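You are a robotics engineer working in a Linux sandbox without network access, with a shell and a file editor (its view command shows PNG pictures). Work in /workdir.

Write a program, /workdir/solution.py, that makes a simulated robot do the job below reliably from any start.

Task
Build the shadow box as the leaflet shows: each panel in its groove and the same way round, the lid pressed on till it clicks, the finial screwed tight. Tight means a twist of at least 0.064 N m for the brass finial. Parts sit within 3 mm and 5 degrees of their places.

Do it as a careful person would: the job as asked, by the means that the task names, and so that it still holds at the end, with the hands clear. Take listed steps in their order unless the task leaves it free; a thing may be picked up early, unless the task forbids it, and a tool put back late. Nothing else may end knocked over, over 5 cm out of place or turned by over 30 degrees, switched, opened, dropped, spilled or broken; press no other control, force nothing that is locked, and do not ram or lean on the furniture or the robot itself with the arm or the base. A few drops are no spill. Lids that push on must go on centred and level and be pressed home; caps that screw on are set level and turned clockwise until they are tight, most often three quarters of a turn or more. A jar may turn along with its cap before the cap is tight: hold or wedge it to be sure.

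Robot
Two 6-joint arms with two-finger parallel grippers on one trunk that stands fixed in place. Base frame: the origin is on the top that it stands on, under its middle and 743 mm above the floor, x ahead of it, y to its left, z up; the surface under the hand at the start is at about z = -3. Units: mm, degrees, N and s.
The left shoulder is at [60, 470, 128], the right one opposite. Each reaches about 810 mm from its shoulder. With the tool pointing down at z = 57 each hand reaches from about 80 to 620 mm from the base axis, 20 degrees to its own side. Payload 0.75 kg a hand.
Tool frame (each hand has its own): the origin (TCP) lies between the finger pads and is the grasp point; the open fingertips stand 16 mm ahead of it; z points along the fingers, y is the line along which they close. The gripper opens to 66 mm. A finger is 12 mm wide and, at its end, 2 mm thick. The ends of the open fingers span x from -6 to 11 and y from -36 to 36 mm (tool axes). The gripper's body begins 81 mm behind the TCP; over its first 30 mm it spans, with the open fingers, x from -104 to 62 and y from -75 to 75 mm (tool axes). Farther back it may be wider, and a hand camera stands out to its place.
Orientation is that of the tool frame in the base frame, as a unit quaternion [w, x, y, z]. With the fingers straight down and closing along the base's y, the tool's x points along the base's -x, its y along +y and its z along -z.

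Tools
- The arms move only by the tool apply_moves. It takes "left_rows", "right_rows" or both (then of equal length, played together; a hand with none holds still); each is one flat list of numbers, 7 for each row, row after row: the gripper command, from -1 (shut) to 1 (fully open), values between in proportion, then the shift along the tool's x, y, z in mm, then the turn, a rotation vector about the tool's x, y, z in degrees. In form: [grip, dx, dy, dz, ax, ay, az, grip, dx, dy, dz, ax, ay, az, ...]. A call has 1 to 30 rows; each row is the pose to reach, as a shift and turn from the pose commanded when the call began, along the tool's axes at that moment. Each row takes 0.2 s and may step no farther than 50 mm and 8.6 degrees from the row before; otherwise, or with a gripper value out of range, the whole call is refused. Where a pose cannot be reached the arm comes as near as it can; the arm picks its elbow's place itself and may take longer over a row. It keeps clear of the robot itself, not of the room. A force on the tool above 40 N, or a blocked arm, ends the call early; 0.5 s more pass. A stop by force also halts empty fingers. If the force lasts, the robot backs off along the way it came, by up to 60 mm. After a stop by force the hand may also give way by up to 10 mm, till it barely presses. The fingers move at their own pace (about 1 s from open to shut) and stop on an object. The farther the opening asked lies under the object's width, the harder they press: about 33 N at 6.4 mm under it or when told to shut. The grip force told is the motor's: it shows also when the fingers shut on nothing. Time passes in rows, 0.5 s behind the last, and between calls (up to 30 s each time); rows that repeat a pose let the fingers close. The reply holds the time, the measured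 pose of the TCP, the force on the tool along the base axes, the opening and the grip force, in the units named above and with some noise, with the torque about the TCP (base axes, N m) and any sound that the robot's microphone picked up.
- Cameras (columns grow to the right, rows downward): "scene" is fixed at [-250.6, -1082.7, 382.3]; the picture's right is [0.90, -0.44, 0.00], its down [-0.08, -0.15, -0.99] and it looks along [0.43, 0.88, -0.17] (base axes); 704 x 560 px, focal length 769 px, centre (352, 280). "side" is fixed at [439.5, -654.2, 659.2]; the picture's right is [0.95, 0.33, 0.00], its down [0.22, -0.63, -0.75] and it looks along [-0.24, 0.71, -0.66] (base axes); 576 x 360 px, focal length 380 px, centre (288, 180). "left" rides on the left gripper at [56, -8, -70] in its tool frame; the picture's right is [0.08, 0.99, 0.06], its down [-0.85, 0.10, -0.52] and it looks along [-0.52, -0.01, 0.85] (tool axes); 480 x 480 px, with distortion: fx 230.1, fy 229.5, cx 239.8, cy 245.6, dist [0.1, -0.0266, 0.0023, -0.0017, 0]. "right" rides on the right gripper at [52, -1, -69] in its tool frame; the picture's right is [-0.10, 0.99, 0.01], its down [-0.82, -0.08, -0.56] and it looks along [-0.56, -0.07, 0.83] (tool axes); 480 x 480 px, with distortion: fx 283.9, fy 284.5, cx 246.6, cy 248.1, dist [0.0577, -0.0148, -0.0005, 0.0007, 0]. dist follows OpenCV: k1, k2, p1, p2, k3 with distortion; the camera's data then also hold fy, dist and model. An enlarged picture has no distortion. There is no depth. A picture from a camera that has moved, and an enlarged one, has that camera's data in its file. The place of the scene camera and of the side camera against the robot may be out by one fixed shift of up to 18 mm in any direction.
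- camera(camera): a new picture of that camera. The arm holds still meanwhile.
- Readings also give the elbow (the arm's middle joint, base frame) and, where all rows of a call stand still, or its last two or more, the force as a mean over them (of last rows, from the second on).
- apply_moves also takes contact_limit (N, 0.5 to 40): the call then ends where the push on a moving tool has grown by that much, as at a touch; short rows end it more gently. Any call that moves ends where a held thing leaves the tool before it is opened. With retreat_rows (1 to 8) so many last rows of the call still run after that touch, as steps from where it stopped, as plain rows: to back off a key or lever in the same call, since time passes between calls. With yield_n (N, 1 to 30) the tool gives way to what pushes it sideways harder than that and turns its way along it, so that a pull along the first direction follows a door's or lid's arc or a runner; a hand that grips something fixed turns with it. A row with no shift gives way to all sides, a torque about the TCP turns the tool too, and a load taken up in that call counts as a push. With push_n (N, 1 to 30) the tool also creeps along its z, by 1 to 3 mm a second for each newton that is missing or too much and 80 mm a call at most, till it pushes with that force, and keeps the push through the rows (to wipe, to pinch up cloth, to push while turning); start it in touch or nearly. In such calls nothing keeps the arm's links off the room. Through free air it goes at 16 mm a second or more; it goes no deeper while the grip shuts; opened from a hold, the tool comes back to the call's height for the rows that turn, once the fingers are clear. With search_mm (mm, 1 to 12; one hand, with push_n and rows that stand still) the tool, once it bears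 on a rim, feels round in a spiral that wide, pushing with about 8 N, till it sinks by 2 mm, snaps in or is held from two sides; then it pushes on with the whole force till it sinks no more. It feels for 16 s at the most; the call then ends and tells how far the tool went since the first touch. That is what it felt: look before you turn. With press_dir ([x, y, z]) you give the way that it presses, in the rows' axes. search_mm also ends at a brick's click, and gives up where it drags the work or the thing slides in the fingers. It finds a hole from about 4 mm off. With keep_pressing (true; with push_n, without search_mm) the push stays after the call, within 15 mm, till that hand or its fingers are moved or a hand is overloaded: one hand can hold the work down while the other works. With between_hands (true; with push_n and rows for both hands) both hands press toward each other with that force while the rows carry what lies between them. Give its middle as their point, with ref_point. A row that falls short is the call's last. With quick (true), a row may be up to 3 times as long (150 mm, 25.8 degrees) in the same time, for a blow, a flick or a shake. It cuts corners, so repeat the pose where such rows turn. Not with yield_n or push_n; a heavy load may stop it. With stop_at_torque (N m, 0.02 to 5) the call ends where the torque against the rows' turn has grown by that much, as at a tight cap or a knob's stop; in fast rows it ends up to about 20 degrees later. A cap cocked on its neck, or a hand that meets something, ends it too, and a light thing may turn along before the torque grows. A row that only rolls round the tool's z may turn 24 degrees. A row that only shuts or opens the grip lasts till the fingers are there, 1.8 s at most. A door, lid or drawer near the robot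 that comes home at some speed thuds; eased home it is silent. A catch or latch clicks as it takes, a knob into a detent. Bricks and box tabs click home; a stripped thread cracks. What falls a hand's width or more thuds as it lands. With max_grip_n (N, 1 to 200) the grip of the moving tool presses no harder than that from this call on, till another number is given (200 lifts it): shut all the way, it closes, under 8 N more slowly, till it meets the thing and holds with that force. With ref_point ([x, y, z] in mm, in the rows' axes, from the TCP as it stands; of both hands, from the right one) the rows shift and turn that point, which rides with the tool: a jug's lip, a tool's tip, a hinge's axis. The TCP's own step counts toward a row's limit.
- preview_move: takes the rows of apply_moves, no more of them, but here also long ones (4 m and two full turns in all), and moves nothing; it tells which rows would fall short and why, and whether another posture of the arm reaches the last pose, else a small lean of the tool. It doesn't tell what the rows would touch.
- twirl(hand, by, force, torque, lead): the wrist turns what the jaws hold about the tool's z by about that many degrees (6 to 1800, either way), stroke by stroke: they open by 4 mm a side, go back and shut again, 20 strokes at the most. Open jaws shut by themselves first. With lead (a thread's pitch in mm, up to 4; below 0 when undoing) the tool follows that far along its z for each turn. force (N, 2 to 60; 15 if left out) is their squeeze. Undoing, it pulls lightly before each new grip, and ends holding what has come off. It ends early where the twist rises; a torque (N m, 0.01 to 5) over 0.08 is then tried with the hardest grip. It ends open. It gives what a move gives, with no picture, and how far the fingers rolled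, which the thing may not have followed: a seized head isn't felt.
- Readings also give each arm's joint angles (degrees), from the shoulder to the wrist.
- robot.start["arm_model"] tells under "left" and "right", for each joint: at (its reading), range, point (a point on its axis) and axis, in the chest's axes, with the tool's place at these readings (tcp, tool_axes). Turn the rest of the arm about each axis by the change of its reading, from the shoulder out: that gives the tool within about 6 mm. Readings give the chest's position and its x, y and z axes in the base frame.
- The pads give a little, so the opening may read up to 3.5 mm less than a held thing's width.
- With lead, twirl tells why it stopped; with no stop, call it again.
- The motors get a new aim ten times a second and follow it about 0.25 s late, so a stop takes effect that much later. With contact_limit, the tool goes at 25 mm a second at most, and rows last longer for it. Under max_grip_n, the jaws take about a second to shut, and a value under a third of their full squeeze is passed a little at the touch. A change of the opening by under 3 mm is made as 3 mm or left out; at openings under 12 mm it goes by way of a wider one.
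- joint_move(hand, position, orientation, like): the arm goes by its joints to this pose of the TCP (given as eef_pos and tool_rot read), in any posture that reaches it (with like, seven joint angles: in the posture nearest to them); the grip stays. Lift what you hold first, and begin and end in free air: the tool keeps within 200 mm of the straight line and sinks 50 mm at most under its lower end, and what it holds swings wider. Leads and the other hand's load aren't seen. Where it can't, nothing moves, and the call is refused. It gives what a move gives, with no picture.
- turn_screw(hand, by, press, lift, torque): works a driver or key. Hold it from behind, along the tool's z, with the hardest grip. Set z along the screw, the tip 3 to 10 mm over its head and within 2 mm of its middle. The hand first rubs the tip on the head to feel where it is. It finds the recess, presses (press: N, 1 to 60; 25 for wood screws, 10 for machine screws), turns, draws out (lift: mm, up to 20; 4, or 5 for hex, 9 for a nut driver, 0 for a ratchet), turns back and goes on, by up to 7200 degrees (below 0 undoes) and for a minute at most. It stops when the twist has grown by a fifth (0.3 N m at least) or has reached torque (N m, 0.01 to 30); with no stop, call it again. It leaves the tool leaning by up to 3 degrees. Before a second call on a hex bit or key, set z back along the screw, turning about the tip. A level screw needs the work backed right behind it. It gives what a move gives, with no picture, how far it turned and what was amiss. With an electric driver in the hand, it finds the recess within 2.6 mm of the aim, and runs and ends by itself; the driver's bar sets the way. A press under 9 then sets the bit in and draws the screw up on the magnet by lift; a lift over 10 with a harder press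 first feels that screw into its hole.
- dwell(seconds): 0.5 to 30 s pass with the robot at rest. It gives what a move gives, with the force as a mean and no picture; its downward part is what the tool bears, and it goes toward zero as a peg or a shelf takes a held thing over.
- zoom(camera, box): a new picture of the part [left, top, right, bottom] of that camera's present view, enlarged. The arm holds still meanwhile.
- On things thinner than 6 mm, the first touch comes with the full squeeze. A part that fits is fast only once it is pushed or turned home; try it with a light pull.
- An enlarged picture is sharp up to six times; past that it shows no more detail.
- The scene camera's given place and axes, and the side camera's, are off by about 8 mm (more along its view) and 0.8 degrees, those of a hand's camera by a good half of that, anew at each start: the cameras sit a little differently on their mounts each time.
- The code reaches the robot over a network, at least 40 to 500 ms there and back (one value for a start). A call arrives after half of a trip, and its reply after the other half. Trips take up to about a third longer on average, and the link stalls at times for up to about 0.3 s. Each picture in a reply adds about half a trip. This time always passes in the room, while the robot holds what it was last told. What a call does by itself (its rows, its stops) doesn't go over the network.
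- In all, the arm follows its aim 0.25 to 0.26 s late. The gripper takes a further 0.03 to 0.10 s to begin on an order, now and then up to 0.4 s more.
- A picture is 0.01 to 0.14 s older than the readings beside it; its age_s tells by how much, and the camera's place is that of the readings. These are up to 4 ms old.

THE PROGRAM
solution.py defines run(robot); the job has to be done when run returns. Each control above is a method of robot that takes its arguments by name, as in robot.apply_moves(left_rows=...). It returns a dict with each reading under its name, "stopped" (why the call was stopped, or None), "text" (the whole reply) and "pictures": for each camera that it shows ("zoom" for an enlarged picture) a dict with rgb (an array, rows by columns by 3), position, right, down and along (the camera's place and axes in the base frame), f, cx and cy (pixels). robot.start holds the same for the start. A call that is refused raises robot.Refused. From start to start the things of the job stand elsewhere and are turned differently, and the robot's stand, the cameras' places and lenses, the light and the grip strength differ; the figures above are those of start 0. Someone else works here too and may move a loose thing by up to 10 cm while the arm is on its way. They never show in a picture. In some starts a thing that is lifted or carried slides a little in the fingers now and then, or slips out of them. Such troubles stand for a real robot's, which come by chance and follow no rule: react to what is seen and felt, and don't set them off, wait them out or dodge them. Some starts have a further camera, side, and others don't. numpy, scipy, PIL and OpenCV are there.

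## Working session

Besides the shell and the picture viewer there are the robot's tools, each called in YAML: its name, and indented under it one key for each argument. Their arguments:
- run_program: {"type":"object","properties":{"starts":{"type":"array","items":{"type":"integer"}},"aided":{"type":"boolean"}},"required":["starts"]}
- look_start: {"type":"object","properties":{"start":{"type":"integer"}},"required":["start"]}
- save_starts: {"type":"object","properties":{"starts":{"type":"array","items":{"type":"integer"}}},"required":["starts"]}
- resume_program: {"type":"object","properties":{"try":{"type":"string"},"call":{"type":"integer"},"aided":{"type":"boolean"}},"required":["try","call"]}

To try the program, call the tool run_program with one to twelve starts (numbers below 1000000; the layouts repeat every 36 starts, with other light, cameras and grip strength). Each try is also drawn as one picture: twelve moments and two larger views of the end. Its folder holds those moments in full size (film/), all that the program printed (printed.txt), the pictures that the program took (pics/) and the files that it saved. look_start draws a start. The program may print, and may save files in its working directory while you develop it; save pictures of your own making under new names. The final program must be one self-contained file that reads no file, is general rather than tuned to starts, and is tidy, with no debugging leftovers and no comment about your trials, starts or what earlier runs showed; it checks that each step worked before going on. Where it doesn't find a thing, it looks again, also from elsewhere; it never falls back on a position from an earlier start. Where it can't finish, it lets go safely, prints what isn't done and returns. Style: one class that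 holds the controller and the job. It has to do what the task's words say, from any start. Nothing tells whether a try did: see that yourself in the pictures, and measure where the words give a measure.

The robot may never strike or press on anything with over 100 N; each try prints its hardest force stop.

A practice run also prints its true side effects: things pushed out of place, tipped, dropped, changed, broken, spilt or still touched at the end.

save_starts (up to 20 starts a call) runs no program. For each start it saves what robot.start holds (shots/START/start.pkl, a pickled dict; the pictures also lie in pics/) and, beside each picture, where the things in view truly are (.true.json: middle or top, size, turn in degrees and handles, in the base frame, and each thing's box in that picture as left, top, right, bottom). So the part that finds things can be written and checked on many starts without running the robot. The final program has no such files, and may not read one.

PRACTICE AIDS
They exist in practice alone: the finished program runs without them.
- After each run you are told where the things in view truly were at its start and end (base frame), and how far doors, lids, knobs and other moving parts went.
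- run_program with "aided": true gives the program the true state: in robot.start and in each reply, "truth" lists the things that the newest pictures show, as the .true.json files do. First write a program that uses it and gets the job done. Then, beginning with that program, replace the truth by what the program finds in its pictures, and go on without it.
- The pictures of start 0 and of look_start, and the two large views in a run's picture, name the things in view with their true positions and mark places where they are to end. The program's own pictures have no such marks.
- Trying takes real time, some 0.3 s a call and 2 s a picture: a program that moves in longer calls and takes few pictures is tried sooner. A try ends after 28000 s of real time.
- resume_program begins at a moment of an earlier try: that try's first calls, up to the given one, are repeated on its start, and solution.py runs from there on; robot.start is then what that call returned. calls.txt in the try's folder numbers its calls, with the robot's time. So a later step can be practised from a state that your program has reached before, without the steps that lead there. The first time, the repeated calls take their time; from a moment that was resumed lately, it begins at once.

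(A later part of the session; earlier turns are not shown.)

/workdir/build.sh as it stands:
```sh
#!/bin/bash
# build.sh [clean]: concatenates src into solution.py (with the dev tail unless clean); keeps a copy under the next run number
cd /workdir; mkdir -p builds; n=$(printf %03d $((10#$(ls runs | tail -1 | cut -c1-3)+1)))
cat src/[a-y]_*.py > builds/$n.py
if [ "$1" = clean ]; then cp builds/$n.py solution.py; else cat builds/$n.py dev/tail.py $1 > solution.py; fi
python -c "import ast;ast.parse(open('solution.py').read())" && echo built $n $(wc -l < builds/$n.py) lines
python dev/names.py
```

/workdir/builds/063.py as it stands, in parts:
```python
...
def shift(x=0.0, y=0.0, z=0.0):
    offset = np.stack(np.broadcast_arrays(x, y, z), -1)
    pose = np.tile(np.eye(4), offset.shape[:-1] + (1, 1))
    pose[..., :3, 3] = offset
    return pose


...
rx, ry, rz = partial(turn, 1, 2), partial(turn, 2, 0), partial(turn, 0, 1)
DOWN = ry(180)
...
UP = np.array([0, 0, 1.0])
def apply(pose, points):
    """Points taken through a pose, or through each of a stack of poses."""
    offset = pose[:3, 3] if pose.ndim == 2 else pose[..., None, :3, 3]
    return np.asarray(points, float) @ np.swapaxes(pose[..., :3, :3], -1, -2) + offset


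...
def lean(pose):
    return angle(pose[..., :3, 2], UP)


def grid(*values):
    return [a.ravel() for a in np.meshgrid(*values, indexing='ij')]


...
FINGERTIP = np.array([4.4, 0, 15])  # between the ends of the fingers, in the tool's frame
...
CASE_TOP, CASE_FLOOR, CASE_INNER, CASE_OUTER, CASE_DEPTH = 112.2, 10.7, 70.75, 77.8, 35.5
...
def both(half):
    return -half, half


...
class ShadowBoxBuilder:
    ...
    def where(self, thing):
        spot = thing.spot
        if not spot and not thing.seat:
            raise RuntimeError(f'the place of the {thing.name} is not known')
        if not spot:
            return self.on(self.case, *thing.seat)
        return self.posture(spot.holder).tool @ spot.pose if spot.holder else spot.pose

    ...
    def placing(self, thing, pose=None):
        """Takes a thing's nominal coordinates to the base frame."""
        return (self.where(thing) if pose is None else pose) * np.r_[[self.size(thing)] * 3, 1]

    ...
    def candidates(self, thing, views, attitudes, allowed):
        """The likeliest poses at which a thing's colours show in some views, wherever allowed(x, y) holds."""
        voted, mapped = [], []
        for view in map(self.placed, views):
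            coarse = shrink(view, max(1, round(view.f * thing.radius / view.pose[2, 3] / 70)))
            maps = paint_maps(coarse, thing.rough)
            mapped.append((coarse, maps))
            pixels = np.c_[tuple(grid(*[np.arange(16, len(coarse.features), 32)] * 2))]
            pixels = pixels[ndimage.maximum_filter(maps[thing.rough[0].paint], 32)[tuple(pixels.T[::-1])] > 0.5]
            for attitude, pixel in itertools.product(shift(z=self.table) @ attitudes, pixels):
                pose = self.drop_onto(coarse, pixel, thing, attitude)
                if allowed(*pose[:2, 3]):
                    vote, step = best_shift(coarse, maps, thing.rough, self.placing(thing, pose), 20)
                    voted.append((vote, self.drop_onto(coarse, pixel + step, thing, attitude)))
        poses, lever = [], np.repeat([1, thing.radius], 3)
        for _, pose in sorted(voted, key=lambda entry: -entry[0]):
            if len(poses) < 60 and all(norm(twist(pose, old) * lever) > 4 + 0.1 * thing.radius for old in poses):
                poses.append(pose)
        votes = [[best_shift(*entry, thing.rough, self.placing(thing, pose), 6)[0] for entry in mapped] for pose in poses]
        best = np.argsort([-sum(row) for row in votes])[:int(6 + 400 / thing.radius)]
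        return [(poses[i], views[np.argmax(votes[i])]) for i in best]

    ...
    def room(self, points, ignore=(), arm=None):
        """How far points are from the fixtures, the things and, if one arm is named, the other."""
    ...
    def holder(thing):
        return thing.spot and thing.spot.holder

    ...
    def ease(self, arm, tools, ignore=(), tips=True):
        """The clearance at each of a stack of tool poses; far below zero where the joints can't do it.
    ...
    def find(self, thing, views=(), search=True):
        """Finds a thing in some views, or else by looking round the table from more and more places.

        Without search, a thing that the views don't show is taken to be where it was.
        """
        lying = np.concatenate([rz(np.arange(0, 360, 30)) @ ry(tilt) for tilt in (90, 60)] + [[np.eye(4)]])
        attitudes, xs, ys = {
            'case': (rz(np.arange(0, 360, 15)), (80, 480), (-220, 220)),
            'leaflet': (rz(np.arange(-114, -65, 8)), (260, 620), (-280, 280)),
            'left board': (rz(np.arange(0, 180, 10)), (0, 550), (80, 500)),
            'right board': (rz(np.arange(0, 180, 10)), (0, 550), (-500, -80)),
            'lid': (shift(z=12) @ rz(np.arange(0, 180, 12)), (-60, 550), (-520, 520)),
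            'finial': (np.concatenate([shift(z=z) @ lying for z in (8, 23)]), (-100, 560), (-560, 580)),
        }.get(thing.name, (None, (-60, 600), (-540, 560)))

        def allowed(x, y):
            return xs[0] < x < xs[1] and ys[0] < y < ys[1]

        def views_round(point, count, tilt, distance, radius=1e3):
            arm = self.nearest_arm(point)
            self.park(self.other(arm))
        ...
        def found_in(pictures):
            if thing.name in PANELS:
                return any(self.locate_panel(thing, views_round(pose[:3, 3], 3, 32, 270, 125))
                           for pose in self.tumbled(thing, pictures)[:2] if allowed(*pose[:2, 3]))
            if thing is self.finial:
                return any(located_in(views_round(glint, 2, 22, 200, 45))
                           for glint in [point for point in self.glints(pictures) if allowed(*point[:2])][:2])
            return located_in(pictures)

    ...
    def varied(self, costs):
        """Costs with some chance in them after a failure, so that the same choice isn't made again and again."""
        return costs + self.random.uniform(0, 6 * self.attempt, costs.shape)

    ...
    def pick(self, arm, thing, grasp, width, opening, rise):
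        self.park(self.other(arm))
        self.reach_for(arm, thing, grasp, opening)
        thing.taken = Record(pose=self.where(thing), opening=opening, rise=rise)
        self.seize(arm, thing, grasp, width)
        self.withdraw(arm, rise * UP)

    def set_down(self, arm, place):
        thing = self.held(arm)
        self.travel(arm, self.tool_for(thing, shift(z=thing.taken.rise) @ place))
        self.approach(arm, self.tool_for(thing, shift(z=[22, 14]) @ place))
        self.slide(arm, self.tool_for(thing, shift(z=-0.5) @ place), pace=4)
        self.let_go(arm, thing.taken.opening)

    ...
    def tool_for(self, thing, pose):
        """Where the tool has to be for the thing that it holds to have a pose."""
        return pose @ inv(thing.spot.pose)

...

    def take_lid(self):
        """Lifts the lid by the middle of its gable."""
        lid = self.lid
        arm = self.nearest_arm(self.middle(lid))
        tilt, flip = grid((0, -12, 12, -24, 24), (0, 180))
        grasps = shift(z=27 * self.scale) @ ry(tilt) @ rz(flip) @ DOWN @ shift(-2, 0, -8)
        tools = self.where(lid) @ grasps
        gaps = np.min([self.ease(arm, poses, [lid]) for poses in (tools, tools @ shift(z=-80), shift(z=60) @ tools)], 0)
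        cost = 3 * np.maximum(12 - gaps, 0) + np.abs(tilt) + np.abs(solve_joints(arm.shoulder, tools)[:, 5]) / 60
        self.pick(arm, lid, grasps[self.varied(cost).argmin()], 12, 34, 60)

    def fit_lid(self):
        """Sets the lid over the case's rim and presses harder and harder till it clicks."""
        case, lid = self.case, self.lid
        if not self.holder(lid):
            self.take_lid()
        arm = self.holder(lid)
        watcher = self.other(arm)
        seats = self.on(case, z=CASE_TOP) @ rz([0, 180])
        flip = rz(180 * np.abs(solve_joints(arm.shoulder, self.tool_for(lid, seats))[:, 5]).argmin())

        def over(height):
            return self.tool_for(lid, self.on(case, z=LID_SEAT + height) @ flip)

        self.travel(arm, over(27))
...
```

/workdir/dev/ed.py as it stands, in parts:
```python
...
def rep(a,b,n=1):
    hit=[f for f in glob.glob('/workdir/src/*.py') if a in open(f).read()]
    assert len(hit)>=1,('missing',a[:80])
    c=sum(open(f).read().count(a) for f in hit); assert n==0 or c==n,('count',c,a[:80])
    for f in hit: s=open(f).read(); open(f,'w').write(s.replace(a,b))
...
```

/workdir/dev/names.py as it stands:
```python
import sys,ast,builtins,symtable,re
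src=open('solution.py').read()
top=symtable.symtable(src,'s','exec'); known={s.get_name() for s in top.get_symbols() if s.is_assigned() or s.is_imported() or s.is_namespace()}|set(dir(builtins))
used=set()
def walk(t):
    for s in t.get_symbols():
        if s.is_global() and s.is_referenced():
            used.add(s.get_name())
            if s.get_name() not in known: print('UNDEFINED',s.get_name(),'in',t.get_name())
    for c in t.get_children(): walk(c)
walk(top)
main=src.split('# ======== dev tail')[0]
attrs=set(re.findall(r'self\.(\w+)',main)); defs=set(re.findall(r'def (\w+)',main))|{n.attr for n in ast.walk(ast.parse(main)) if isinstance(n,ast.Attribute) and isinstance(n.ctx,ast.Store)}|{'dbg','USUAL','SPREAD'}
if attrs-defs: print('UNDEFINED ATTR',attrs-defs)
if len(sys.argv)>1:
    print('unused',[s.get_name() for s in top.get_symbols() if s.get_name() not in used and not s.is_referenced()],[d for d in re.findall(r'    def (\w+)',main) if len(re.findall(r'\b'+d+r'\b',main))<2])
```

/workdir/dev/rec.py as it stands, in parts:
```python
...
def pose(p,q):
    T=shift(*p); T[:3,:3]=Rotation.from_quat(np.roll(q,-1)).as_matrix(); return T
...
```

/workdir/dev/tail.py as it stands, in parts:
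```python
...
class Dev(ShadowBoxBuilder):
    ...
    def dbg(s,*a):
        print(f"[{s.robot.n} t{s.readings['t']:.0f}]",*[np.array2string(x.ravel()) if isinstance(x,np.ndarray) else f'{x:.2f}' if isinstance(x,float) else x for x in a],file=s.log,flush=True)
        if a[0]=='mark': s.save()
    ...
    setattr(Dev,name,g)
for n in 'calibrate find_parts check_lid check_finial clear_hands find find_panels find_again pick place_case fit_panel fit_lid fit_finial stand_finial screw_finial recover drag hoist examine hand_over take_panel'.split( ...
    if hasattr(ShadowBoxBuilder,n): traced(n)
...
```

```bash
cd /workdir && cat src/g_fallen.py
```

```text
    # ------------------------------------------------------------------------------------ finding a fallen panel

    def new_paint(self, view, panel):
        """Where a view shows a panel's paint, and neither the table nor a known thing accounts for it."""
        paint, features = panel.solids[0].paint, view.features
        pixels = np.argwhere(np.ones(features.shape[:2]))[:, ::-1]
        known = cast(view, pixels, self.screens(view, panel))[1].reshape(len(features), -1)
        blind = ndimage.binary_dilation(np.isin(known, (BLACK, PAPER, WHITE, FROST, paint)), iterations=2)
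        if paint == FROST:
            around = np.maximum(ndimage.median_filter(features[..., 0], 25), np.where(known < 0, 0, -9))
            striking = np.clip((features[..., 0] - around) / 0.12, 0, 1) * np.clip(1.5 - 10 * features[..., 1], 0, 1)
        else:
            striking = np.maximum(1 - np.exp(-0.5 * norm(features / [0.2, 0.07, 0.05], axis=2) ** 2), known >= 0)
        return (likeness(features, paint) * striking * ~blind).astype(np.float32)

    def probes(self, panel):
        """Points along the middle of a panel's frame. Of the pane, only the band along its top shows."""
        return panel_rim(5)[:10 if panel is self.pane else None] * self.scale

    def plausible(self, probes, panel):
        """Whether a panel's probes lie mostly outside the other things, and the pane's clear of the white panel."""
        gaps = self.gaps(probes, panel)
        for thing in self.known():
            if panel is self.pane and thing.hull.paint == WHITE:
                gaps = np.minimum(gaps, distances(probes, [(thing.hull, self.placing(thing))]) - 5.5)
        return np.median(gaps, -1) > -3

    def tumbled(self, panel, views):
        """Poses of the middle of a panel's probes that put these on its paint in all views, the likeliest first."""
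        probes = self.probes(panel) - self.probes(panel).mean(0)
        bars, weights, seeds = np.arange(len(probes)) // 10 % 2 * 2, [], []
        for view in map(self.placed, views):
            view = shrink(view, 2)
            weights.append((view, self.new_paint(view, panel)))
            odds = weights[-1][1].astype(float).ravel() + 0.01
            picks = self.random.choice(len(odds), 30000 // len(views), p=odds / odds.sum())
            rows, columns = np.divmod(picks, len(view.features))
            lines = sight_lines(view, np.c_[columns, rows])
            drop = self.table + 200 * self.random.random((len(lines), 1)) ** 1.5 - view.pose[2, 3]
            seeds.append(view.pose[:3, 3] + lines * drop / np.minimum(lines[:, 2:], -0.3))

        def scatter(poses, mm, radians):
            steps = shift(*self.random.normal(0, mm, (3, len(poses))))
            steps[:, :3, :3] = Rotation.from_rotvec(self.random.normal(0, radians, (len(poses), 3))).as_matrix()
            return poses @ steps

        def score(poses):
            """The length of rim that shows on the paint. Seen edge-on, two bars count as one."""
            points = apply(poses, probes)
            total = np.minimum(points[..., 2].min(1) + 3 - self.table, 0) / 30
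            for view, ridges in maps:
                along_sight = np.einsum('ni,nij->nj', unit(poses[:, :3, 3] - view.pose[:3, 3]), poses[:, :3, :3])
                foreshortened = np.sqrt(np.abs(1 - along_sight[:, bars] ** 2))
                apart = np.minimum(0.5 + 2 * np.abs(along_sight[:, 1]) + (panel is self.pane), 1)
                total += apart * (foreshortened * np.tanh(10 * pick_out(view, ridges, points))).mean(1)
            return total

        swarm = scatter(shift(*np.vstack(seeds).T), 0, 9)
        swarm = swarm @ shift(*self.random.choice(probes, len(swarm)).T)
        for blur, keep in (14, 1000), (9, 400), (5, 200), (3, 100):
            maps = [(view, np.subtract(*[cv2.GaussianBlur(weight, (0, 0), mm * view.f / view.pose[2, 3])
                                         for mm in (blur, 2.5 * blur)])) for view, weight in weights]
            swarm = swarm[np.argsort(-score(swarm))[:keep]]
            for mm in np.linspace(0.7, 0.2, 5) * blur:
                brood = np.concatenate([swarm, scatter(np.tile(swarm, (20, 1, 1)), mm, mm / 55)])
                swarm = brood[score(brood).reshape(-1, keep).argmax(0) * keep + np.arange(keep)]
        distinct = []
        swarm = swarm[np.argsort(-score(swarm))]
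        for pose in swarm[self.plausible(apply(swarm, probes), panel)]:
            if all(norm(apply(pose, probes)[:, None] - apply(old, probes), axis=2).min(1).max() > 12 for old in distinct):
                distinct.append(pose)
        return distinct

    def locate_panel(self, panel, views):
        """Seeks a panel in some views, in any attitude. Tells whether it was found."""
        is_pane = panel is self.pane
        turns, height = (rx(np.arange(0, 180, 30)), 5) if is_pane else (FLIPS, PANEL_HEIGHT / 2)
        poses = [pose @ each @ shift(z=height * self.scale) for pose in self.tumbled(panel, views)[:4] for each in turns]
        poses += [panel.taken.pose] if panel.taken else []
        facing = [max(views, key=lambda view: abs(unit(view.pose[:3, 3] - p[:3, 3]) @ p[:3, 1])) for p in poses]

        def credible(pose, fits):
            return (sum((fit.share - 0.5) * fit.count for fit in fits) > (130 if panel.hull.paint == WHITE else 60)
                    and self.plausible(apply(pose, self.probes(panel)), panel))

        found = self.locate(panel, views, zip(poses, facing), credible)
        if found and is_pane:
            self.rest_pane([self.placed(view) for view in views])
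        return found

    def rest_pane(self, views):
        """Swings the pane about its band till it hangs or rests on something, to the side that looks tinted."""
        pane = self.pane
        band = self.on(pane, z=-5.5)
        turns = np.degrees(np.arctan2(band[2, 1], -band[2, 2])) + np.arange(360)
        poses = band @ rx(turns) @ inv(band) @ self.where(pane)
        x, z = grid(np.linspace(-64, 64, 9), np.linspace(0, -100, 34))
        points = apply(self.placing(pane, poses), np.c_[x, 0 * x, z])
        gaps = self.gaps(points, pane)
        touching = 3 + np.flatnonzero((gaps < -0.015 * z)[3:-2, z < -30].any(1))
        rests = np.array([180, min([180, *touching]), max([180, *touching])])
        rims = [apply(self.placing(pane, poses[rests]), panel_rim(inset)[10:]) for inset in both(3)]
        outer, inner = np.array([[pick_out(view, view.features, rim) for view in views] for rim in rims])
        tint = np.tanh((outer - inner) @ [10, 10, 0]).mean((0, 2))
        unpropped = (rests != 180) & (gaps[rests][:, z > -55].min(1) > 6)
        sunk = points[rests, :, 2].min(1) < self.table - 3
        merit = tint + 0.3 * np.cos(np.radians(2 * turns[rests])) - 0.5 * unpropped - sunk
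        self.dbg('rests', rests, tint * 10, (turns[rests] + 90) % 180 - 90, merit * 10)
        self.suppose(pane, poses[rests[merit.argmax()]], 2, 2)

    # ------------------------------------------------------------------------------------ taking a panel

    def gaps(self, points, panel):
        """How far points are from the table and all but one panel. The inside of the case counts as free."""
        return np.min([distances(points, itertools.product(self.case.solids, [self.placing(self.case)])),
                       self.room(points, [panel, self.case]), points[..., 2] - self.table], 0)

    def holds(self, along, tilt, slant=0, depth=10, opening=24):
        """Ways to hold a panel by each of its edges, with the tool's first and last pose in the panel's frame.

        The tool tilts in the panel's plane and slants out of it. At a moderate slant one finger scoops the edge up;
        at a right angle the fingers pinch a bar of the frame.
        """
        along, tilt, slant = [np.union1d(values, np.negative(values)) for values in (along, tilt, slant)]
        edge, along, tilt, slant, depth, opening, flip = grid(range(4), along, tilt, slant, depth, opening, (0, 180))
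        across, out = self.scale * np.array([(70, 50), (50, 70)])[edge % 2].T
        pinch = np.abs(slant) == 90
        scoop = slant * ~pinch
        rim = shift(z=-50 * self.scale) @ ry(90 * edge) @ shift(along * across, 0, out - 5 * pinch)
        tool = shift(z=np.where(pinch, 2, -depth)) @ ry(tilt) @ rz(flip) @ DOWN @ shift(*-FINGERTIP)
        return Record(first=rim @ rx(slant) @ shift(y=np.sign(scoop) * (3 - opening / 2)) @ tool,
                      last=rim @ rx(slant - scoop) @ shift(z=-3.5 * pinch) @ tool, rim=rim,
                      opening=opening, pinch=pinch, scoop=scoop,
                      cost=np.abs(scoop) / 2 + np.abs(tilt) * (0.2 + pinch) + 8 * np.abs(along) + 15 * pinch
                      + 2 * (10 - depth) + (24 - opening) / 3)

    def entry(self, panel, height, inset=1.8, tilt=5.0):
        """A panel's pose with its lower right corner so high over its groove and so far from the case's wall."""
        corner = self.on(self.case, CASE_INNER - inset, panel.groove, CASE_TOP + height) @ ry(tilt)
        return corner @ shift(-PANEL_HALF * self.scale, 0, PANEL_HEIGHT * self.scale)

    def unfitness(self, arm, panel, grasps):
        """How ill some holds suit an arm for putting a panel into the case. At 1, they don't."""
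        x, _, z = np.moveaxis((grasps @ shift(*FINGERTIP))[..., :3, 3], -1, 0)
        elbow = solve_joints(arm.shoulder, self.entry(panel, 17) @ grasps)[..., 2]
        by_top = (np.abs(x) < 27) & (np.abs(z + 9.5) < 4.5) & (lean(grasps @ DOWN) < 18)
        return np.where(by_top, np.clip((40 - elbow) / 13, 0, 1), 1)

    def hold_costs(self, arm, panel, poses, holds):
        """How awkward each hold is at each of a stack of poses of a panel."""
        tools = poses[:, None] @ holds.first
        body = np.min([self.ease(arm, t, [panel], False) for t in (tools, tools @ shift(z=-80), shift(z=125) @ tools)], 0)
        feasible = (body > 0) & ((holds.scoop == 0) | (holds.scoop * poses[:, None, 2, 1] < -5))
        itself = list(itertools.product(panel.solids if len(panel.solids) > 2 else [panel.hull], [self.placing(panel, np.eye(4))]))
        tips = np.zeros(body.shape)
        for opening in set(holds.opening):
            chosen, pinching = feasible & (holds.opening == opening), holds.pinch & (holds.opening == opening)
            fingers = wire(finger_shape(opening), 6)
            swept = np.vstack([fingers, fingers - 12 * UP, wire(finger_shape(opening / 3)[:2], 6)])
            tips[chosen] = self.gaps(apply(tools[chosen], swept), panel).min(1)
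            feasible[:, pinching] &= distances(apply(holds.last[pinching], fingers), itself).min(1) > 2
        return (holds.cost + 2 * np.maximum(15 - body, 0) + 6 * np.maximum(4 - tips, 0) ** 2 + 1e3 * ~feasible
                + np.abs(solve_joints(arm.shoulder, tools)[..., [3, 5]]).sum(-1) / 60 + 20 * self.unfitness(arm, panel, holds.last))

    def take_panel(self, panel):
        """Lifts a panel by the best hold that the things round it allow."""
        holds = self.holds((0, 0.3, 0.6, 0.85), (0, 12, 30, 55), (0, 22, 45, 90), (6, 10), (10, 24))
        for _ in range(4):
            for arm in self.arms:
                self.park(arm)
            costs = self.varied(np.vstack([self.hold_costs(arm, panel, self.where(panel)[None], holds) for arm in self.arms]))
            if costs.min() < AWKWARD:
                break
            if self.clamps(panel, self.where(panel)[None])[0].min() < AWKWARD:
                self.hoist(panel)
            else:
                self.drag(panel)
        else:
            raise RuntimeError(f'there is no hold on the {panel.name}')
        number, best = np.unravel_index(costs.argmin(), costs.shape)
        arm, hold = self.arms[number], Record(**{key: values[best] for key, values in vars(holds).items()})
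        self.dbg('hold', arm.name, costs.min(), apply(hold.last, FINGERTIP), lean(hold.last @ DOWN), 'pinch' * int(hold.pinch), hold.scoop, hold.opening)
        self.reach_for(arm, panel, hold.first, hold.opening)
        panel.slot, panel.taken = None, Record(pose=self.where(panel), opening=24, rise=60)
        if hold.scoop:
            inward = (self.where(panel) @ hold.rim)[:3, 2] * [-1, -1, 0]
            self.slide(arm, shift(*8 * inward - 2 * UP) @ self.aimed(arm), pace=3)
            self.grip(arm, 0)
            self.slide(arm, shift(*2 * abs(hold.scoop) * (UP + inward / 5)) @ self.aimed(arm), pace=5)
            self.suppose(panel, self.posture(arm).tool @ inv(hold.last), 5, 5)
        elif hold.pinch:
            self.slide(arm, self.where(panel) @ hold.last @ shift(z=3), pace=2)
        self.seize(arm, panel, hold.last, 10 if hold.pinch else 3)
        self.withdraw(arm, (125 - 2 * abs(hold.scoop)) * UP)

    def drag(self, panel):
        """Slides a lying panel by two fingertips on its face, round the other things, to where its edges can be had."""
        middle, normal, holds = self.middle(panel), self.random.normal, self.holds((0, 0.6), 0, 45, 16)
        arm, rim = self.nearest_arm(middle), apply(self.placing(panel), panel_rim(0)) + 4 * UP

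        def motion(places):
            x, y, yaw = np.moveaxis(places, -1, 0)
            return shift(x, y) @ rz(yaw) @ shift(*-middle[:2])

        start = np.r_[middle[:2], 0]
        ends = np.vstack([normal(start, (55, 55, 15), (250, 3)), normal((350, 0, 0), (45, 60, 50), (1000, 3))])
        borne = self.gaps(apply(motion(ends), middle + box(both(15), both(15), [-8])), panel).max(1) < 0
        ends = ends[borne & (self.gaps(apply(motion(ends), rim), panel).min(1) > 0)]
        poses = motion(ends) @ self.where(panel)
        costs = np.hstack([self.hold_costs(each, panel, poses, holds) for each in self.arms] + [self.clamps(panel, poses)[0]])
        costs = costs.min(1) + norm(ends - start, axis=1) / 10
        yaw, tilt = grid(np.arange(0, 360, 20), (0, -15, 15, -30, 30))
        tools = shift(*middle + 1.5 * UP) @ rz(yaw) @ ry(tilt) @ DOWN @ shift(*-FINGERTIP)
        for end in ends[np.argsort(costs)][np.sort(costs) < AWKWARD][:40]:
            bends = normal((start + end) / 2, norm(end - start) / 4, (60, 3))
            paths = motion(np.hstack([np.linspace(start, bends, 8, axis=1), np.linspace(bends, end, 8, axis=1)]))
            gaps = self.gaps(apply(paths, rim), panel)
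            path = paths[np.minimum(gaps, 2).sum((1, 2)).argmax()]
            passed = np.concatenate([path, shift(z=60) @ path[[0, -1]]])
            free = self.ease(arm, passed[:, None] @ tools, [panel], False).min(0)
            if self.gaps(apply(path, rim), panel).min() > -2 and free.max() > -4:
                break
        else:
            raise RuntimeError(f'there is no hold on the {panel.name}')
        tool = tools[np.argmax(np.minimum(free, -2) - np.abs(tilt) / 20)]
        self.dbg('drag', start, end, free.max(), lean(tool @ DOWN))
        self.travel(arm, shift(z=60) @ tool)
        self.grip(arm, 40)
        self.approach(arm, shift(z=[30, 15, 5, 0]) @ tool, 15)
        for step in path[1:] @ inv(path[:-1]):
            self.bear_down(arm, 6)
            self.slide(arm, step @ self.aimed(arm), pace=5)
        self.suppose(panel, path[-1] @ self.where(panel), (8, 8, 1), (0.5, 0.5, 10))
        self.relax(arm)
        self.withdraw(arm, 60 * UP)
        self.measure(self.look_at(arm, panel, UP, 30), panel)

    def clamps(self, panel, poses):
        """Ways to press on opposite edges of a panel that lies flat on the table: costs at each pose, and both tools."""
        holds = self.holds(0, 0, (50, 58, 66), 0, 6)
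        left, right = np.nonzero(holds.rim[:, :3, 2] @ holds.rim[:, :3, 2].T < -0.5)
        costs = [self.hold_costs(arm, panel, shift(z=8) @ poses, holds) for arm in self.arms]
        leftward = (poses[:, None] @ holds.rim[left])[..., 1, 2]
        unfit = (leftward < 0) | (self.middle(panel)[2] > self.table + 4.5)
        return np.maximum(costs[0][:, left], costs[1][:, right]) - 20 * leftward + 1e3 * unfit, holds.first[np.c_[left, right]]

    def squeeze(self, panel, width, down):
        """Presses both hands' fingertips toward each other, and downward with some force (N). Gives their places."""
        for _ in range(14):
            tips = np.array([apply(self.posture(arm).tool, FINGERTIP) for arm in self.arms])
            if norm(tips[0] - tips[1]) < width - 14:
                raise RuntimeError(f'the {panel.name} is not between the hands')
            excess = [self.readings[name + '_wrist_force'] for name in SIDES] - 15 * unit(tips - tips[::-1]) - down * UP
            self.dbg('squeeze', norm(tips[0] - tips[1]) - width, tips[:, 2] - self.table, excess)
            if norm(excess, axis=1).max() < 4:
                break
            self.slide_both(*[shift(*np.outer(np.clip(0.4 * force, -3, 3), (0.5, 1, 1))) for force in excess])
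        return tips

    def hoist(self, panel):
        """Lifts a lying panel between the fingertips of both hands, and lays it across a corner of the case."""
        costs, pairs = self.clamps(panel, self.where(panel)[None])
        tools, middle = self.where(panel) @ pairs[self.varied(costs).argmin()], self.middle(panel)
        tips, shares = apply(tools, FINGERTIP[None])[:, 0], np.linspace(0, 1, 25)
        outward, width = unit((tips - middle) * [1, 1, 0]), norm(tips[0] - tips[1])
        for arm, tool, out in zip(self.arms, tools, outward):
            self.grip(arm, 6)
            self.travel(arm, shift(*5 * out + 60 * UP) @ tool)
            self.approach(arm, shift(*5 * out) @ shift(z=[30, 15, 7, 2]) @ tool, 15)
            self.bear_down(arm, 4)
        self.squeeze(panel, width, 4)
        goal = min([self.on(self.case, x, 10, CASE_TOP + 1.5)[:3, 3] for x in both(45)], key=lambda p: norm(p - middle))
        way, yaw = goal - middle, np.degrees(np.arctan2(*outward[0, :2]))
        across = shift(*(middle + np.outer(shares, way)).T[:2]) @ rz(shares * yaw) @ shift(*-middle[:2])
        for motions in shift(z=shares ** 2 * (way[2] + 24)), across:
            self.slide_both(motions, motions)
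            tips = self.squeeze(panel, width, 0)
        self.slide_both(*[shift(z=shares * (goal[2] - 3 - tip[2])) for tip in tips])
        self.slide_both(*[shift(y=shares * 35 * arm.side) for arm in self.arms])
        self.suppose(panel, shift(z=way[2]) @ across[-1] @ self.where(panel), (5, 5, 1), (0.5, 0.5, 5))
        self.clear_hands()
        self.measure(self.look_at(self.nearest_arm(goal), panel, UP, 20), panel)

    def bed_for(self, panel):
        """A pose on a free part of the table at which a held panel lies as low as the hand allows."""
        arm = self.holder(panel)
        x, y, yaw, slope, roll = self.random.uniform((100, -400, 0, 0, 0), (450, 400, 360, 70, 360), (3000, 5)).T
        poses = shift(x, y) @ rz(yaw) @ ry(slope) @ rz(roll) @ DOWN @ panel.spot.pose
        heights = apply(self.placing(panel, poses), panel.skin)[..., 2]
        poses = shift(z=self.table - heights.min(1)) @ poses
        return poses[np.argmin(np.ptp(heights, axis=1) - 50 * self.ease(arm, self.tool_for(panel, shift(z=10) @ poses)))]

    def examine(self, panel):
        """Has the other hand look at both faces of a held panel, to tell how it lies in the fingers."""
        arm = self.holder(panel)
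        watcher, middle = self.other(arm), shift(z=-self.scale * PANEL_HEIGHT / 2)
        self.park(watcher)
        self.grip(watcher, NARROW)
        self.travel(arm, shift(230, 130 * arm.side, 310) @ rz(-90 * arm.side) @ DOWN)
        views = [self.look_at(watcher, panel, (x, watcher.side, 0.6), 30) for x in both(1)]
        sway = 5 if self.readings[arm.name + '_opening'] > 5 else 0.4

        def support(pose):
            self.suppose(panel, pose, (8, 1 + sway, 8), (sway, 5 + 2 * self.attempt, sway), arm)
            return sum(self.fit(view, panel).support for view in views)

        poses = self.where(panel) @ middle @ FLIPS @ inv(middle)
        support(poses[np.argmax(np.add([support(pose) for pose in poses], (6, 0, 0, 0)))])
        if not any([self.see(view, panel) for view in views]):
            raise RuntimeError(f'the {panel.name} does not show in the fingers')
        self.park(watcher)
        self.park(arm)

    def hand_over(self, panel):
        """Passes a panel to the other hand: by its top edge if that is free, or else by one that leaves it free."""
        giver = self.holder(panel)
        taker, holds, uniform = self.other(giver), self.holds((0, 0.3), (0, 12)), self.random.uniform
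        x, y, z, yaw, slope, roll = uniform((170, -60, 230, 0, 0, 0), (320, 60, 330, 360, 80, 360), (600, 6)).T
        tools = shift(x, y, z) @ rz(yaw) @ ry(slope) @ rz(roll) @ DOWN
        tools = tools[self.ease(giver, tools) > 25]
        takes = (tools @ panel.spot.pose)[:, None] @ holds.last
        (ours, radii), (theirs, _) = [arm_balls(links(arm.shoulder, solve_joints(arm.shoulder, poses)), 24)
                                      for arm, poses in ((giver, tools), (taker, takes))]
        apart = np.min([(norm(theirs - ours[:, None, [i]], axis=-1) - radii).min(-1) - radius for i, radius in enumerate(radii)], 0)
        free = np.min([apart] + [self.ease(taker, takes @ shift(z=-back), [panel]) for back in (0, 80)], 0)
        joints = [solve_joints(arm.shoulder, poses) for arm, poses in ((giver, tools[:, None]), (taker, takes))]
        cost = (holds.cost + 10 * np.maximum(12 - free, 0) - np.minimum(free, 30) / 5
                + self.unfitness(taker, panel, holds.last) * (100 + holds.last[:, 2, 3] / 3)
                + sum(np.abs(q[..., [3, 5]]).sum(-1) for q in joints) / 40)
        pose, best = np.unravel_index(cost.argmin(), cost.shape)
        self.dbg('hand over', cost.min(), free[pose, best], apply(holds.last[best], FINGERTIP), joints[0][pose], joints[1][pose, best])
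        if free[pose, best] < 0:
            raise RuntimeError(f'the {panel.name} cannot be handed over')
        self.travel(giver, tools[pose])
        self.reach_for(taker, panel, holds.last[best], 24)
        opening = self.readings[giver.name + '_opening']
        self.seize(taker, panel, holds.last[best], 3)
        self.let_go(giver, opening + NARROW, 70)
        self.park(giver)
```

```bash
cd /workdir && grep -n -A24 "^def best_shift" src/c_vision.py; grep -n -A8 "^def paint_maps" src/c_vision.py; grep -n "LID_SEAT\b.*=\|CASE_TOP.*=\|FINGERTIP.*=\|LID_SKIRT.*=" src/[ab]*.py; cat dev/off.py dev/ed.py; ls runs/065_start248 | head -30
```

```text
155:def best_shift(view, maps, solids, placing, reach, others=()):
156-    """The vote for, and the size of, the picture shift that best puts a body's borders on those of its paints."""
157-    edges = visible_edges(view, solids, placing, others, spacing=8)
158-    pixels, normals, _ = lay_out(view, placing, edges.points, edges.tangents)
159-    steps = np.arange(-reach, reach + 1, 2 + reach // 30)
160-    votes = np.zeros((len(steps), len(steps)))
161-    for paint, side in itertools.product(maps, (1, -1)):
162-        probes = (pixels + 4 * side * normals + 0.5)[edges.border & (edges.paint == paint)].astype(int)
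163-        columns, rows = np.clip(probes.T[..., None] + steps, 0, len(view.features) - 1)
164-        votes += side * maps[paint][rows[:, None], columns[..., None]].sum(0)
165-    return votes.max(), steps[list(np.unravel_index(votes.argmax(), votes.shape))]
166-
167-
151:def paint_maps(view, solids):
152-    return {paint: cv2.GaussianBlur(likeness(view.features, paint), (0, 0), 2) for paint in {s.paint for s in solids}}
153-
154-
155-def best_shift(view, maps, solids, placing, reach, others=()):
156-    """The vote for, and the size of, the picture shift that best puts a body's borders on those of its paints."""
157-    edges = visible_edges(view, solids, placing, others, spacing=8)
158-    pixels, normals, _ = lay_out(view, placing, edges.points, edges.tangents)
159-    steps = np.arange(-reach, reach + 1, 2 + reach // 30)
src/a_geometry.py:100:FINGERTIP = np.array([4.4, 0, 15])  # between the ends of the fingers, in the tool's frame
src/b_shapes.py:20:CASE_TOP, CASE_FLOOR, CASE_INNER, CASE_OUTER, CASE_DEPTH = 112.2, 10.7, 70.75, 77.8, 35.5
src/b_shapes.py:24:LID_SKIRT, GABLE_TOP, STUD_TOP = 7.0, 45.0, 51.6
src/b_shapes.py:25:LID_SEAT = CASE_TOP - LID_SKIRT
src/b_shapes.py:78:        parts.append(prism(outline + [(-CASE_DEPTH, CASE_TOP)] * (middle == -33), 0, (side * 65.7, side * CASE_INNER)))
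import sys,glob,pickle,time; sys.path[:0]=['/workdir/dev','/workdir']
src=''.join(open(f).read() for f in sorted(glob.glob('/workdir/src/[a-y]_*.py'))); open('/workdir/v/sol.py','w').write(src)
exec(compile(src,'/workdir/v/sol.py','exec'))
from truth import truth; from sheet import sheet
np.set_printoptions(suppress=True,precision=2,linewidth=200)
def tscale(s):
    t=truth(s); return np.sum([t[n]['size'] for n in('grooved case','gabled lid','slotted board')])/(176+92+114.55+165.2+80.2+53+190+210+16)
def tpose(t): return shift(*t['centre'][:2],t['foot_top_z'][0])@rz(t['yaw'])
def load7(s):
    L=pickle.load(open(f'/workdir/runs/007_start{s}/log.pkl','rb')); B=ShadowBoxBuilder(Record(start=L[0]['r'])); V=[]
    for e in L:
        if 'zoom' in e['r'].get('pictures',{}):
            B.readings=e['last']; p=e['r']['pictures']['zoom']; v=B.make_view(B.arms[e['h']=='right'],p); v.tag=e['tag']; v.rgb=p['rgb']; V.append(v)
    for a in B.arms: a.tone=commonest_colour(np.vstack([v.features[:180:4,::4].reshape(-1,3) for v in V if v.tag=='survey' and v.arm is a]))
    for v in V: B.balance(v)
    return B,V
def draw(B,v,things,poses=None,z=1):
    v.pose=B.posture(v.arm,v.read).camera
    im=cv2.resize(v.rgb[:,:,::-1],None,fx=z,fy=z,interpolation=cv2.INTER_CUBIC).copy()
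    for i,t in enumerate(things):
        P=B.placing(t,poses[i] if poses else B.expectation(v.arm,v.read,t.spot)[0])
        c=visible_edges(v,t.solids,P,B.screens(v,t),5); u=project(v,apply(P,c.points))[0]
        for p,bd in zip((u+.5)*z-.5,c.border): cv2.circle(im,tuple((p*8).astype(int).tolist()),7,(255,0,255) if bd else (255,0,0),-1,cv2.LINE_AA,3)
    return im
def loadcal(s):
    B,V=load7(s); B.unknowns,B.covariance,B.spots,B.sightings,B.arms,B.case.spot=pickle.load(open(f'/workdir/v/cal{s}.pkl','rb'))
    for v in V: v.arm=B.arms[v.arm.name=='right']
    return B,V,[v for v in V if v.tag=='survey'],truth(s)
def loadcal(s):
    B,V=load7(s); D=pickle.load(open(f'/workdir/v/cal{s}.pkl','rb'))
    for k in 'unknowns covariance spots sightings arms'.split(): setattr(B,k,D[k])
    for a,b in zip(B.things,D['things']): a.spot=b.spot
    for v in V: v.arm=B.arms[v.arm.name=='right']
    return B,V,[v for v in V if v.tag=='survey'],truth(s)
def observe(B,v,th,pose=None):
    e,v.pose,J=B.expectation(v.arm,v.read,th.spot)
    return Record(v=Record(**v.__dict__),pose=e if pose is None else pose,exp=e,cov=J@B.uncertainty(th.spot)@J.T+np.diag([.05]*3+[2e-6]*3),others=B.screens(v,th),size=B.size(th))
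def fit_dims(fn,par,free,obs,sigs,pr=.05):
    for sig in sigs:
        H=np.eye(len(free))*pr; g=np.zeros(len(free)); keep=[]; hits=[]
        S=fn(Record(**par)); dS=[fn(Record(**{**par,f:par[f]+.01})) for f in free]
        E=np.vstack([p.edges for p in S]); idx=[[np.abs(p.edges[:,:,None]-p.corners).sum(-1).argmin(-1)] for p in S]
        dE=[(np.vstack([p.corners[i[0]] for p,i in zip(D,idx)])-E)*100 for D in dS]
        for o in obs:
            v=o.v; P=o.pose*[o.size,o.size,o.size,1]; c=visible_edges(v,S,P,o.others,3)
            if len(c.points)<12: continue
            run=E[:,1]-E[:,0]; tt=np.clip(((c.points[:,None]-E[:,0])*run).sum(-1)/(run**2).sum(-1),0,1); k=norm(E[:,0]+tt[...,None]*run-c.points[:,None],axis=-1).argmin(1); tt=tt[np.arange(len(k)),k][:,None]
            u,n,z=lay_out(v,P,c.points,c.tangents); off,m=match_edges(v,c,u,n,sig)
            gain=np.c_[n*v.f,(n*(v.centre-u)).sum(1)]/z[:,None]@v.pose[:3,:3].T
            Jp=np.c_[gain,np.cross(c.points@P[:3,:3].T,gain)]; Jd=np.array([(gain*((d[k,0]*(1-tt)+d[k,1]*tt)@P[:3,:3].T)).sum(1) for d in dE]).T
            w=m/(1+(off/(sig*1.2))**2)**2*.5; A=inv(Jp.T@(Jp*w[:,None])+inv(o.cov)); b=Jp.T@(w*off)+inv(o.cov)@twist(o.exp,o.pose); C=Jd.T@(Jp*w[:,None])
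            H+=Jd.T@(Jd*w[:,None])-C@A@C.T; g+=Jd.T@(w*off)-C@A@b; keep.append((o,A,b,C)); hits.append((np.minimum(m/.25,1)*(abs(off)<1.2)).mean())
        d=np.linalg.solve(H,g)
        for f,x in zip(free,d): par[f]+=x
        for o,A,b,C in keep: o.pose=nudge(o.pose,A@(b-C.T@d))
    print(', '.join(f'{k}={x:.2f}' for k,x in par.items()),'share',np.percentile(hits,[0,10,50,100])); return par
def loadstate(f='/workdir/v/state.pkl'):
    D,a,st=pickle.load(open(f,'rb')); B=ShadowBoxBuilder(Record(start=st)); B.__dict__.update(D); return B,a
import glob,re
def rep(a,b,n=1):
    hit=[f for f in glob.glob('/workdir/src/*.py') if a in open(f).read()]
    assert len(hit)>=1,('missing',a[:80])
    c=sum(open(f).read().count(a) for f in hit); assert n==0 or c==n,('count',c,a[:80])
    for f in hit: s=open(f).read(); open(f,'w').write(s.replace(a,b))
def fn(name,new):
    "replace a def (top level or method) by new text"
    for f in sorted(glob.glob('/workdir/src/[a-y]*.py')):
        s=open(f).read(); m=re.search(r'^( {0,4})def '+name+r'\(.*\n(?:(?:\1 .*)?\n)*',s,re.M)
        if m:
            old=m.group(0); tail=old[len(old.rstrip('\n')):]
            open(f,'w').write(s.replace(old,new.strip('\n')+tail if new else '')); return
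    raise Exception('missing '+name)
calls.txt
col.pkl
film
film.png
log.txt
o465_lid_x.jpg
o468_lid_x.jpg
o489_case_x.jpg
pics
printed.txt
rec.pkl
solution.py
state1083.pkl
state1200.pkl
state1317.pkl
state415.pkl
state429.pkl
state470.pkl
state479.pkl
state609.pkl
state733.pkl
state851.pkl
state965.pkl
```

```bash
cd /workdir && cp -r src src_066 && cat > v/e.py <<'E'
from ed import *
rep("""        attitudes, xs, ys = {
""","""        fallen = [(CASE_TOP, 0), (42, 133), (42, -133)] if thing.taken else []
        attitudes, xs, ys = {
""")
rep("""            'lid': (shift(z=12) @ rz(np.arange(0, 180, 12)), (-60, 550), (-520, 520)),
""","""            'lid': (np.concatenate([shift(z=z) @ rz(np.arange(0, 180, 12)) @ rx(tilt) for z, tilt in [(12, 0)] + fallen]),
                    (-60, 550), (-520, 520)),
""")
rep("""        def allowed(x, y):
            return xs[0] < x < xs[1] and ys[0] < y < ys[1]
""","""        def allowed(point):
            return (xs[0] < point[0] < xs[1] and ys[0] < point[1] < ys[1]
                    and (thing is not self.lid or self.room(point + 20 * UP) > 0))
""")
rep("if allowed(*pose[:2, 3])","if allowed(pose[:3, 3])",2)
rep("if allowed(*point[:2])","if allowed(point)")
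rep("wherever allowed(x, y) holds","wherever allowed(point) holds")
rep('''    def take_lid(self):
''','''    def right_lid(self):
        """Takes an overturned lid by its raised side, and sets it down leaning the other way."""
        lid, size = self.lid, self.scale

        def gaps(arm, tools):
            return np.min([self.ease(arm, poses, [lid]) for poses in (tools, tools @ shift(z=-80), shift(z=60) @ tools)], 0)

        if not self.holder(lid):
            side, tilt, flip = grid(both(90), np.arange(-60, 61, 15), (0, 180))
            grasps = shift(z=6 * size) @ rx(side) @ shift(z=30 * size) @ ry(tilt) @ rz(flip) @ DOWN @ shift(*-FINGERTIP)
            costs = np.array([3 * np.maximum(15 - gaps(arm, self.where(lid) @ grasps), 0) for arm in self.arms])
            number, best = np.unravel_index(self.varied(costs + np.abs(tilt) / 2).argmin(), costs.shape)
            self.dbg('right', number, costs[number, best], tilt[best])
            if costs[number, best] > 45:
                raise RuntimeError('there is no hold on the overturned lid')
            self.pick(self.arms[number], lid, grasps[best], 12, 34, 60)
        x, y, yaw = grid(np.arange(100, 451, 25), np.arange(-400, 401, 25), np.arange(0, 360, 30))
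        places = shift(x, y, self.table) @ rz(yaw)
        leaning = places @ shift(z=40.1 * size * np.sin(np.radians(40))) @ rx(40 * np.sign(inv(lid.spot.pose)[1, 3]))
        arm = self.holder(lid)
        free = np.min([gaps(arm, self.tool_for(lid, leaning)), gaps(arm, places @ shift(z=35) @ DOWN),
                       self.room(apply(self.placing(lid, places), lid.skin), [lid]).min(1)], 0)
        self.dbg('right', free.max(), places[free.argmax()][:3, 3])
        self.set_down(arm, leaning[np.argmax(free - self.random.random(len(free)))])
        self.find(lid)

    def take_lid(self):
''')
rep('''        if not self.holder(lid):
            self.take_lid()
''','''        if lean(self.where(lid)) > 60:
            self.right_lid()
        if not self.holder(lid):
            self.take_lid()
''')
E
./py v/e.py && grep -n -A10 "^def distances" src/*.py | cut -d- -f3- && sed -i "s/hoist examine/hoist right_lid examine/" dev/tail.py && ./build.sh dev/x.py
```

```text
src/b_shapes.py:63:def distances(points, bodies):
    """How far points lie outside all of some bodies (solid, placing)."""
    flat = points.reshape(-1, 3).T
    gaps = [(planes[:, :3] @ flat + planes[:, 3:]).max(0) for planes in (b.planes @ inv(p) for b, p in bodies)]
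    return np.min(gaps, 0).reshape(points.shape[:-1])


def case_shape():
    """Origin under its middle, the back wall at +y. The ribs come last."""
    walls = (CASE_FLOOR, CASE_TOP)
    parts = [box(both(88), both(45.9), (0, CASE_FLOOR)), box(both(CASE_INNER), (31.5, CASE_DEPTH), walls)]
built 067 2184 lines
```

resume_program:
  try: "065_start248"
  call: 415
  aided: true

```text
start 248: the program ran to its end; ended at 1414 s after 202 calls; force stops 0; side effects: none; picture: runs/067_start248/film.png
truly, at the start (base frame, mm): grooved case middle [347.0, 71.0, 50.0], turned 35.0 degrees; sky panel middle [352.0, 345.0, 46.0], turned -79.0 degrees; hills panel middle [303.0, 336.0, 47.0], turned 100.0 degrees; village panel middle [438.0, -180.0, 46.0], turned 93.0 degrees; forest panel middle [398.0, -182.0, 46.0], turned 93.0 degrees; stag panel middle [401.0, 354.0, 47.0], turned 100.0 degrees; clear pane middle [478.0, -178.0, 46.0], turned -87.0 degrees; gabled lid middle [272.0, -240.0, 27.0], turned -71.0 degrees; brass finial middle [170.0, 324.0, 3.0], turned -159.0 degrees; panel board middle [393.0, -182.0, 1.0], turned -87.0 degrees; slotted board middle [327.0, 340.0, 1.0], turned -80.0 degrees; shadow box leaflet middle [610.0, -2.0, 125.0], turned -87.0 degrees
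truly, at the end (base frame, mm): grooved case middle [189.0, 15.0, 50.0], turned -1.0 degrees; sky panel middle [189.0, 42.0, 56.0], turned -1.0 degrees; hills panel middle [189.0, 32.0, 56.0], turned -1.0 degrees; village panel middle [189.0, 21.0, 56.0], turned -1.0 degrees; forest panel middle [190.0, 10.0, 56.0], turned -1.0 degrees; stag panel middle [188.0, -1.0, 56.0], turned -1.0 degrees; clear pane middle [189.0, -13.0, 56.0], turned -1.0 degrees; gabled lid middle [223.0, -138.0, 15.0], turned -168.0 degrees; brass finial middle [170.0, 324.0, 3.0], turned -159.0 degrees; slotted board middle [324.0, 341.0, 1.0], turned -80.0 degrees; panel board middle [393.0, -182.0, 1.0], turned -87.0 degrees
/workdir/runs/061_start248/state415.pkl 0.6
k 27
lid: dev drop
   TRUE gabled lid [223.0, -138.0, 15.0] -168.0 143 [-40.0, 69.0]
lid: there is no hold on the overturned lid
   TRUE gabled lid [223.0, -138.0, 15.0] -168.0 143 [-40.0, 69.0]
lid: there is no hold on the overturned lid
   TRUE gabled lid [223.0, -138.0, 15.0] -168.0 143 [-40.0, 69.0]
lid: there is no hold on the overturned lid
   TRUE gabled lid [223.0, -138.0, 15.0] -168.0 143 [-40.0, 69.0]
lid: there is no hold on the overturned lid
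   TRUE gabled lid [223.0, -138.0, 15.0] -168.0 143 [-40.0, 69.0]
lid: there is no hold on the overturned lid
   TRUE gabled lid [223.0, -138.0, 15.0] -168.0 143 [-40.0, 69.0]
lid: there is no hold on the overturned lid
   TRUE gabled lid [223.0, -138.0, 15.0] -168.0 143 [-40.0, 69.0]
lid: there is no hold on the overturned lid
   TRUE gabled lid [223.0, -138.0, 15.0] -168.0 143 [-40.0, 69.0]
lid: there is no hold on the overturned lid
   TRUE gabled lid [223.0, -138.0, 15.0] -168.0 143 [-40.0, 69.0]
lid: there is no hold on the overturned lid
False
```

```bash
cd /workdir && sed -n 7,40p runs/067_start248/log.txt | cut -c1-160; python -c "
import cv2
im=cv2.imread('runs/067_start248/film.png'); cv2.imwrite('v/a.png',im[600:])"
```

```text
[429 t1010] FAIL fit_lid dev drop
[429 t1010] > recover lid cpu 0 scale 0.9959
[429 t1010] > clear_hands cpu 0 scale 0.9959
[439 t1027]   see 439 l case 1.00 354 [-0.2  0.2  0.   0.  -0.  -0.1] misfit 1.18
[440 t1027] > find lid cpu 0 scale 0.9959
[482 t1114]   see 482 r lid 0.97 344 [-0.  -0.   0.  -0.  -0.1 -0. ] misfit 0.00
[482 t1114]   see 478 r lid 0.98 296 [0.3 0.1 0.4 0.  0.1 0. ] misfit 0.94
[482 t1114]   see 474 r lid 0.89 287 [ 0.2  0.  -0.   0.   0.2  0. ] misfit 0.61
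[483 t1123] > fit_lid cpu 19 scale 0.9960
[483 t1123] > right_lid cpu 19 scale 0.9960
[483 t1123] right 0 63.64 60
[483 t1123] FAIL right_lid there is no hold on the overturned lid
[483 t1123] FAIL fit_lid there is no hold on the overturned lid
[483 t1123] > recover lid cpu 19 scale 0.9960
[483 t1123] > clear_hands cpu 19 scale 0.9960
[487 t1130]   see 487 r case 0.98 518 [ 0.1  0.7  0.1  0.   0.  -0.1] misfit 5.42
[488 t1130] > find lid cpu 19 scale 0.9959
[497 t1145]   see 497 r lid 0.94 332 [-0.  0.  0. -0. -0. -0.] misfit 0.00
[497 t1145]   see 491 r lid 0.96 285 [ 0.5 -0.1  0.4  0.2  0.1  0.1] misfit 0.88
[497 t1145]   see 494 r lid 0.97 292 [-0.1 -0.  -0.4 -0.1  0.1 -0. ] misfit 0.58
[498 t1154] > fit_lid cpu 26 scale 0.9958
[498 t1154] > right_lid cpu 26 scale 0.9958
[498 t1154] right 0 61.68 60
[498 t1154] FAIL right_lid there is no hold on the overturned lid
[498 t1154] FAIL fit_lid there is no hold on the overturned lid
[498 t1154] > recover lid cpu 26 scale 0.9958
[498 t1154] > clear_hands cpu 26 scale 0.9958
[502 t1161]   see 502 r case 0.98 508 [-0.2 -0.4  0.   0.   0.   0.1] misfit 3.00
[503 t1161] > find lid cpu 26 scale 0.9958
[514 t1186]   see 511 r lid 0.98 299 [-0.1  0.  -0.  -0.  -0.3 -0.1] misfit 0.00
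[514 t1186]   see 514 r lid 0.90 289 [-0.   0.4 -0.5  0.   0.4  0.1] misfit 0.72
[514 t1186]   see 507 r lid 0.89 259 [ 0.2 -0.   0.5  0.1 -0.1 -0. ] misfit 0.61
[515 t1195] > fit_lid cpu 33 scale 0.9958
[515 t1195] > right_lid cpu 33 scale 0.9958
```

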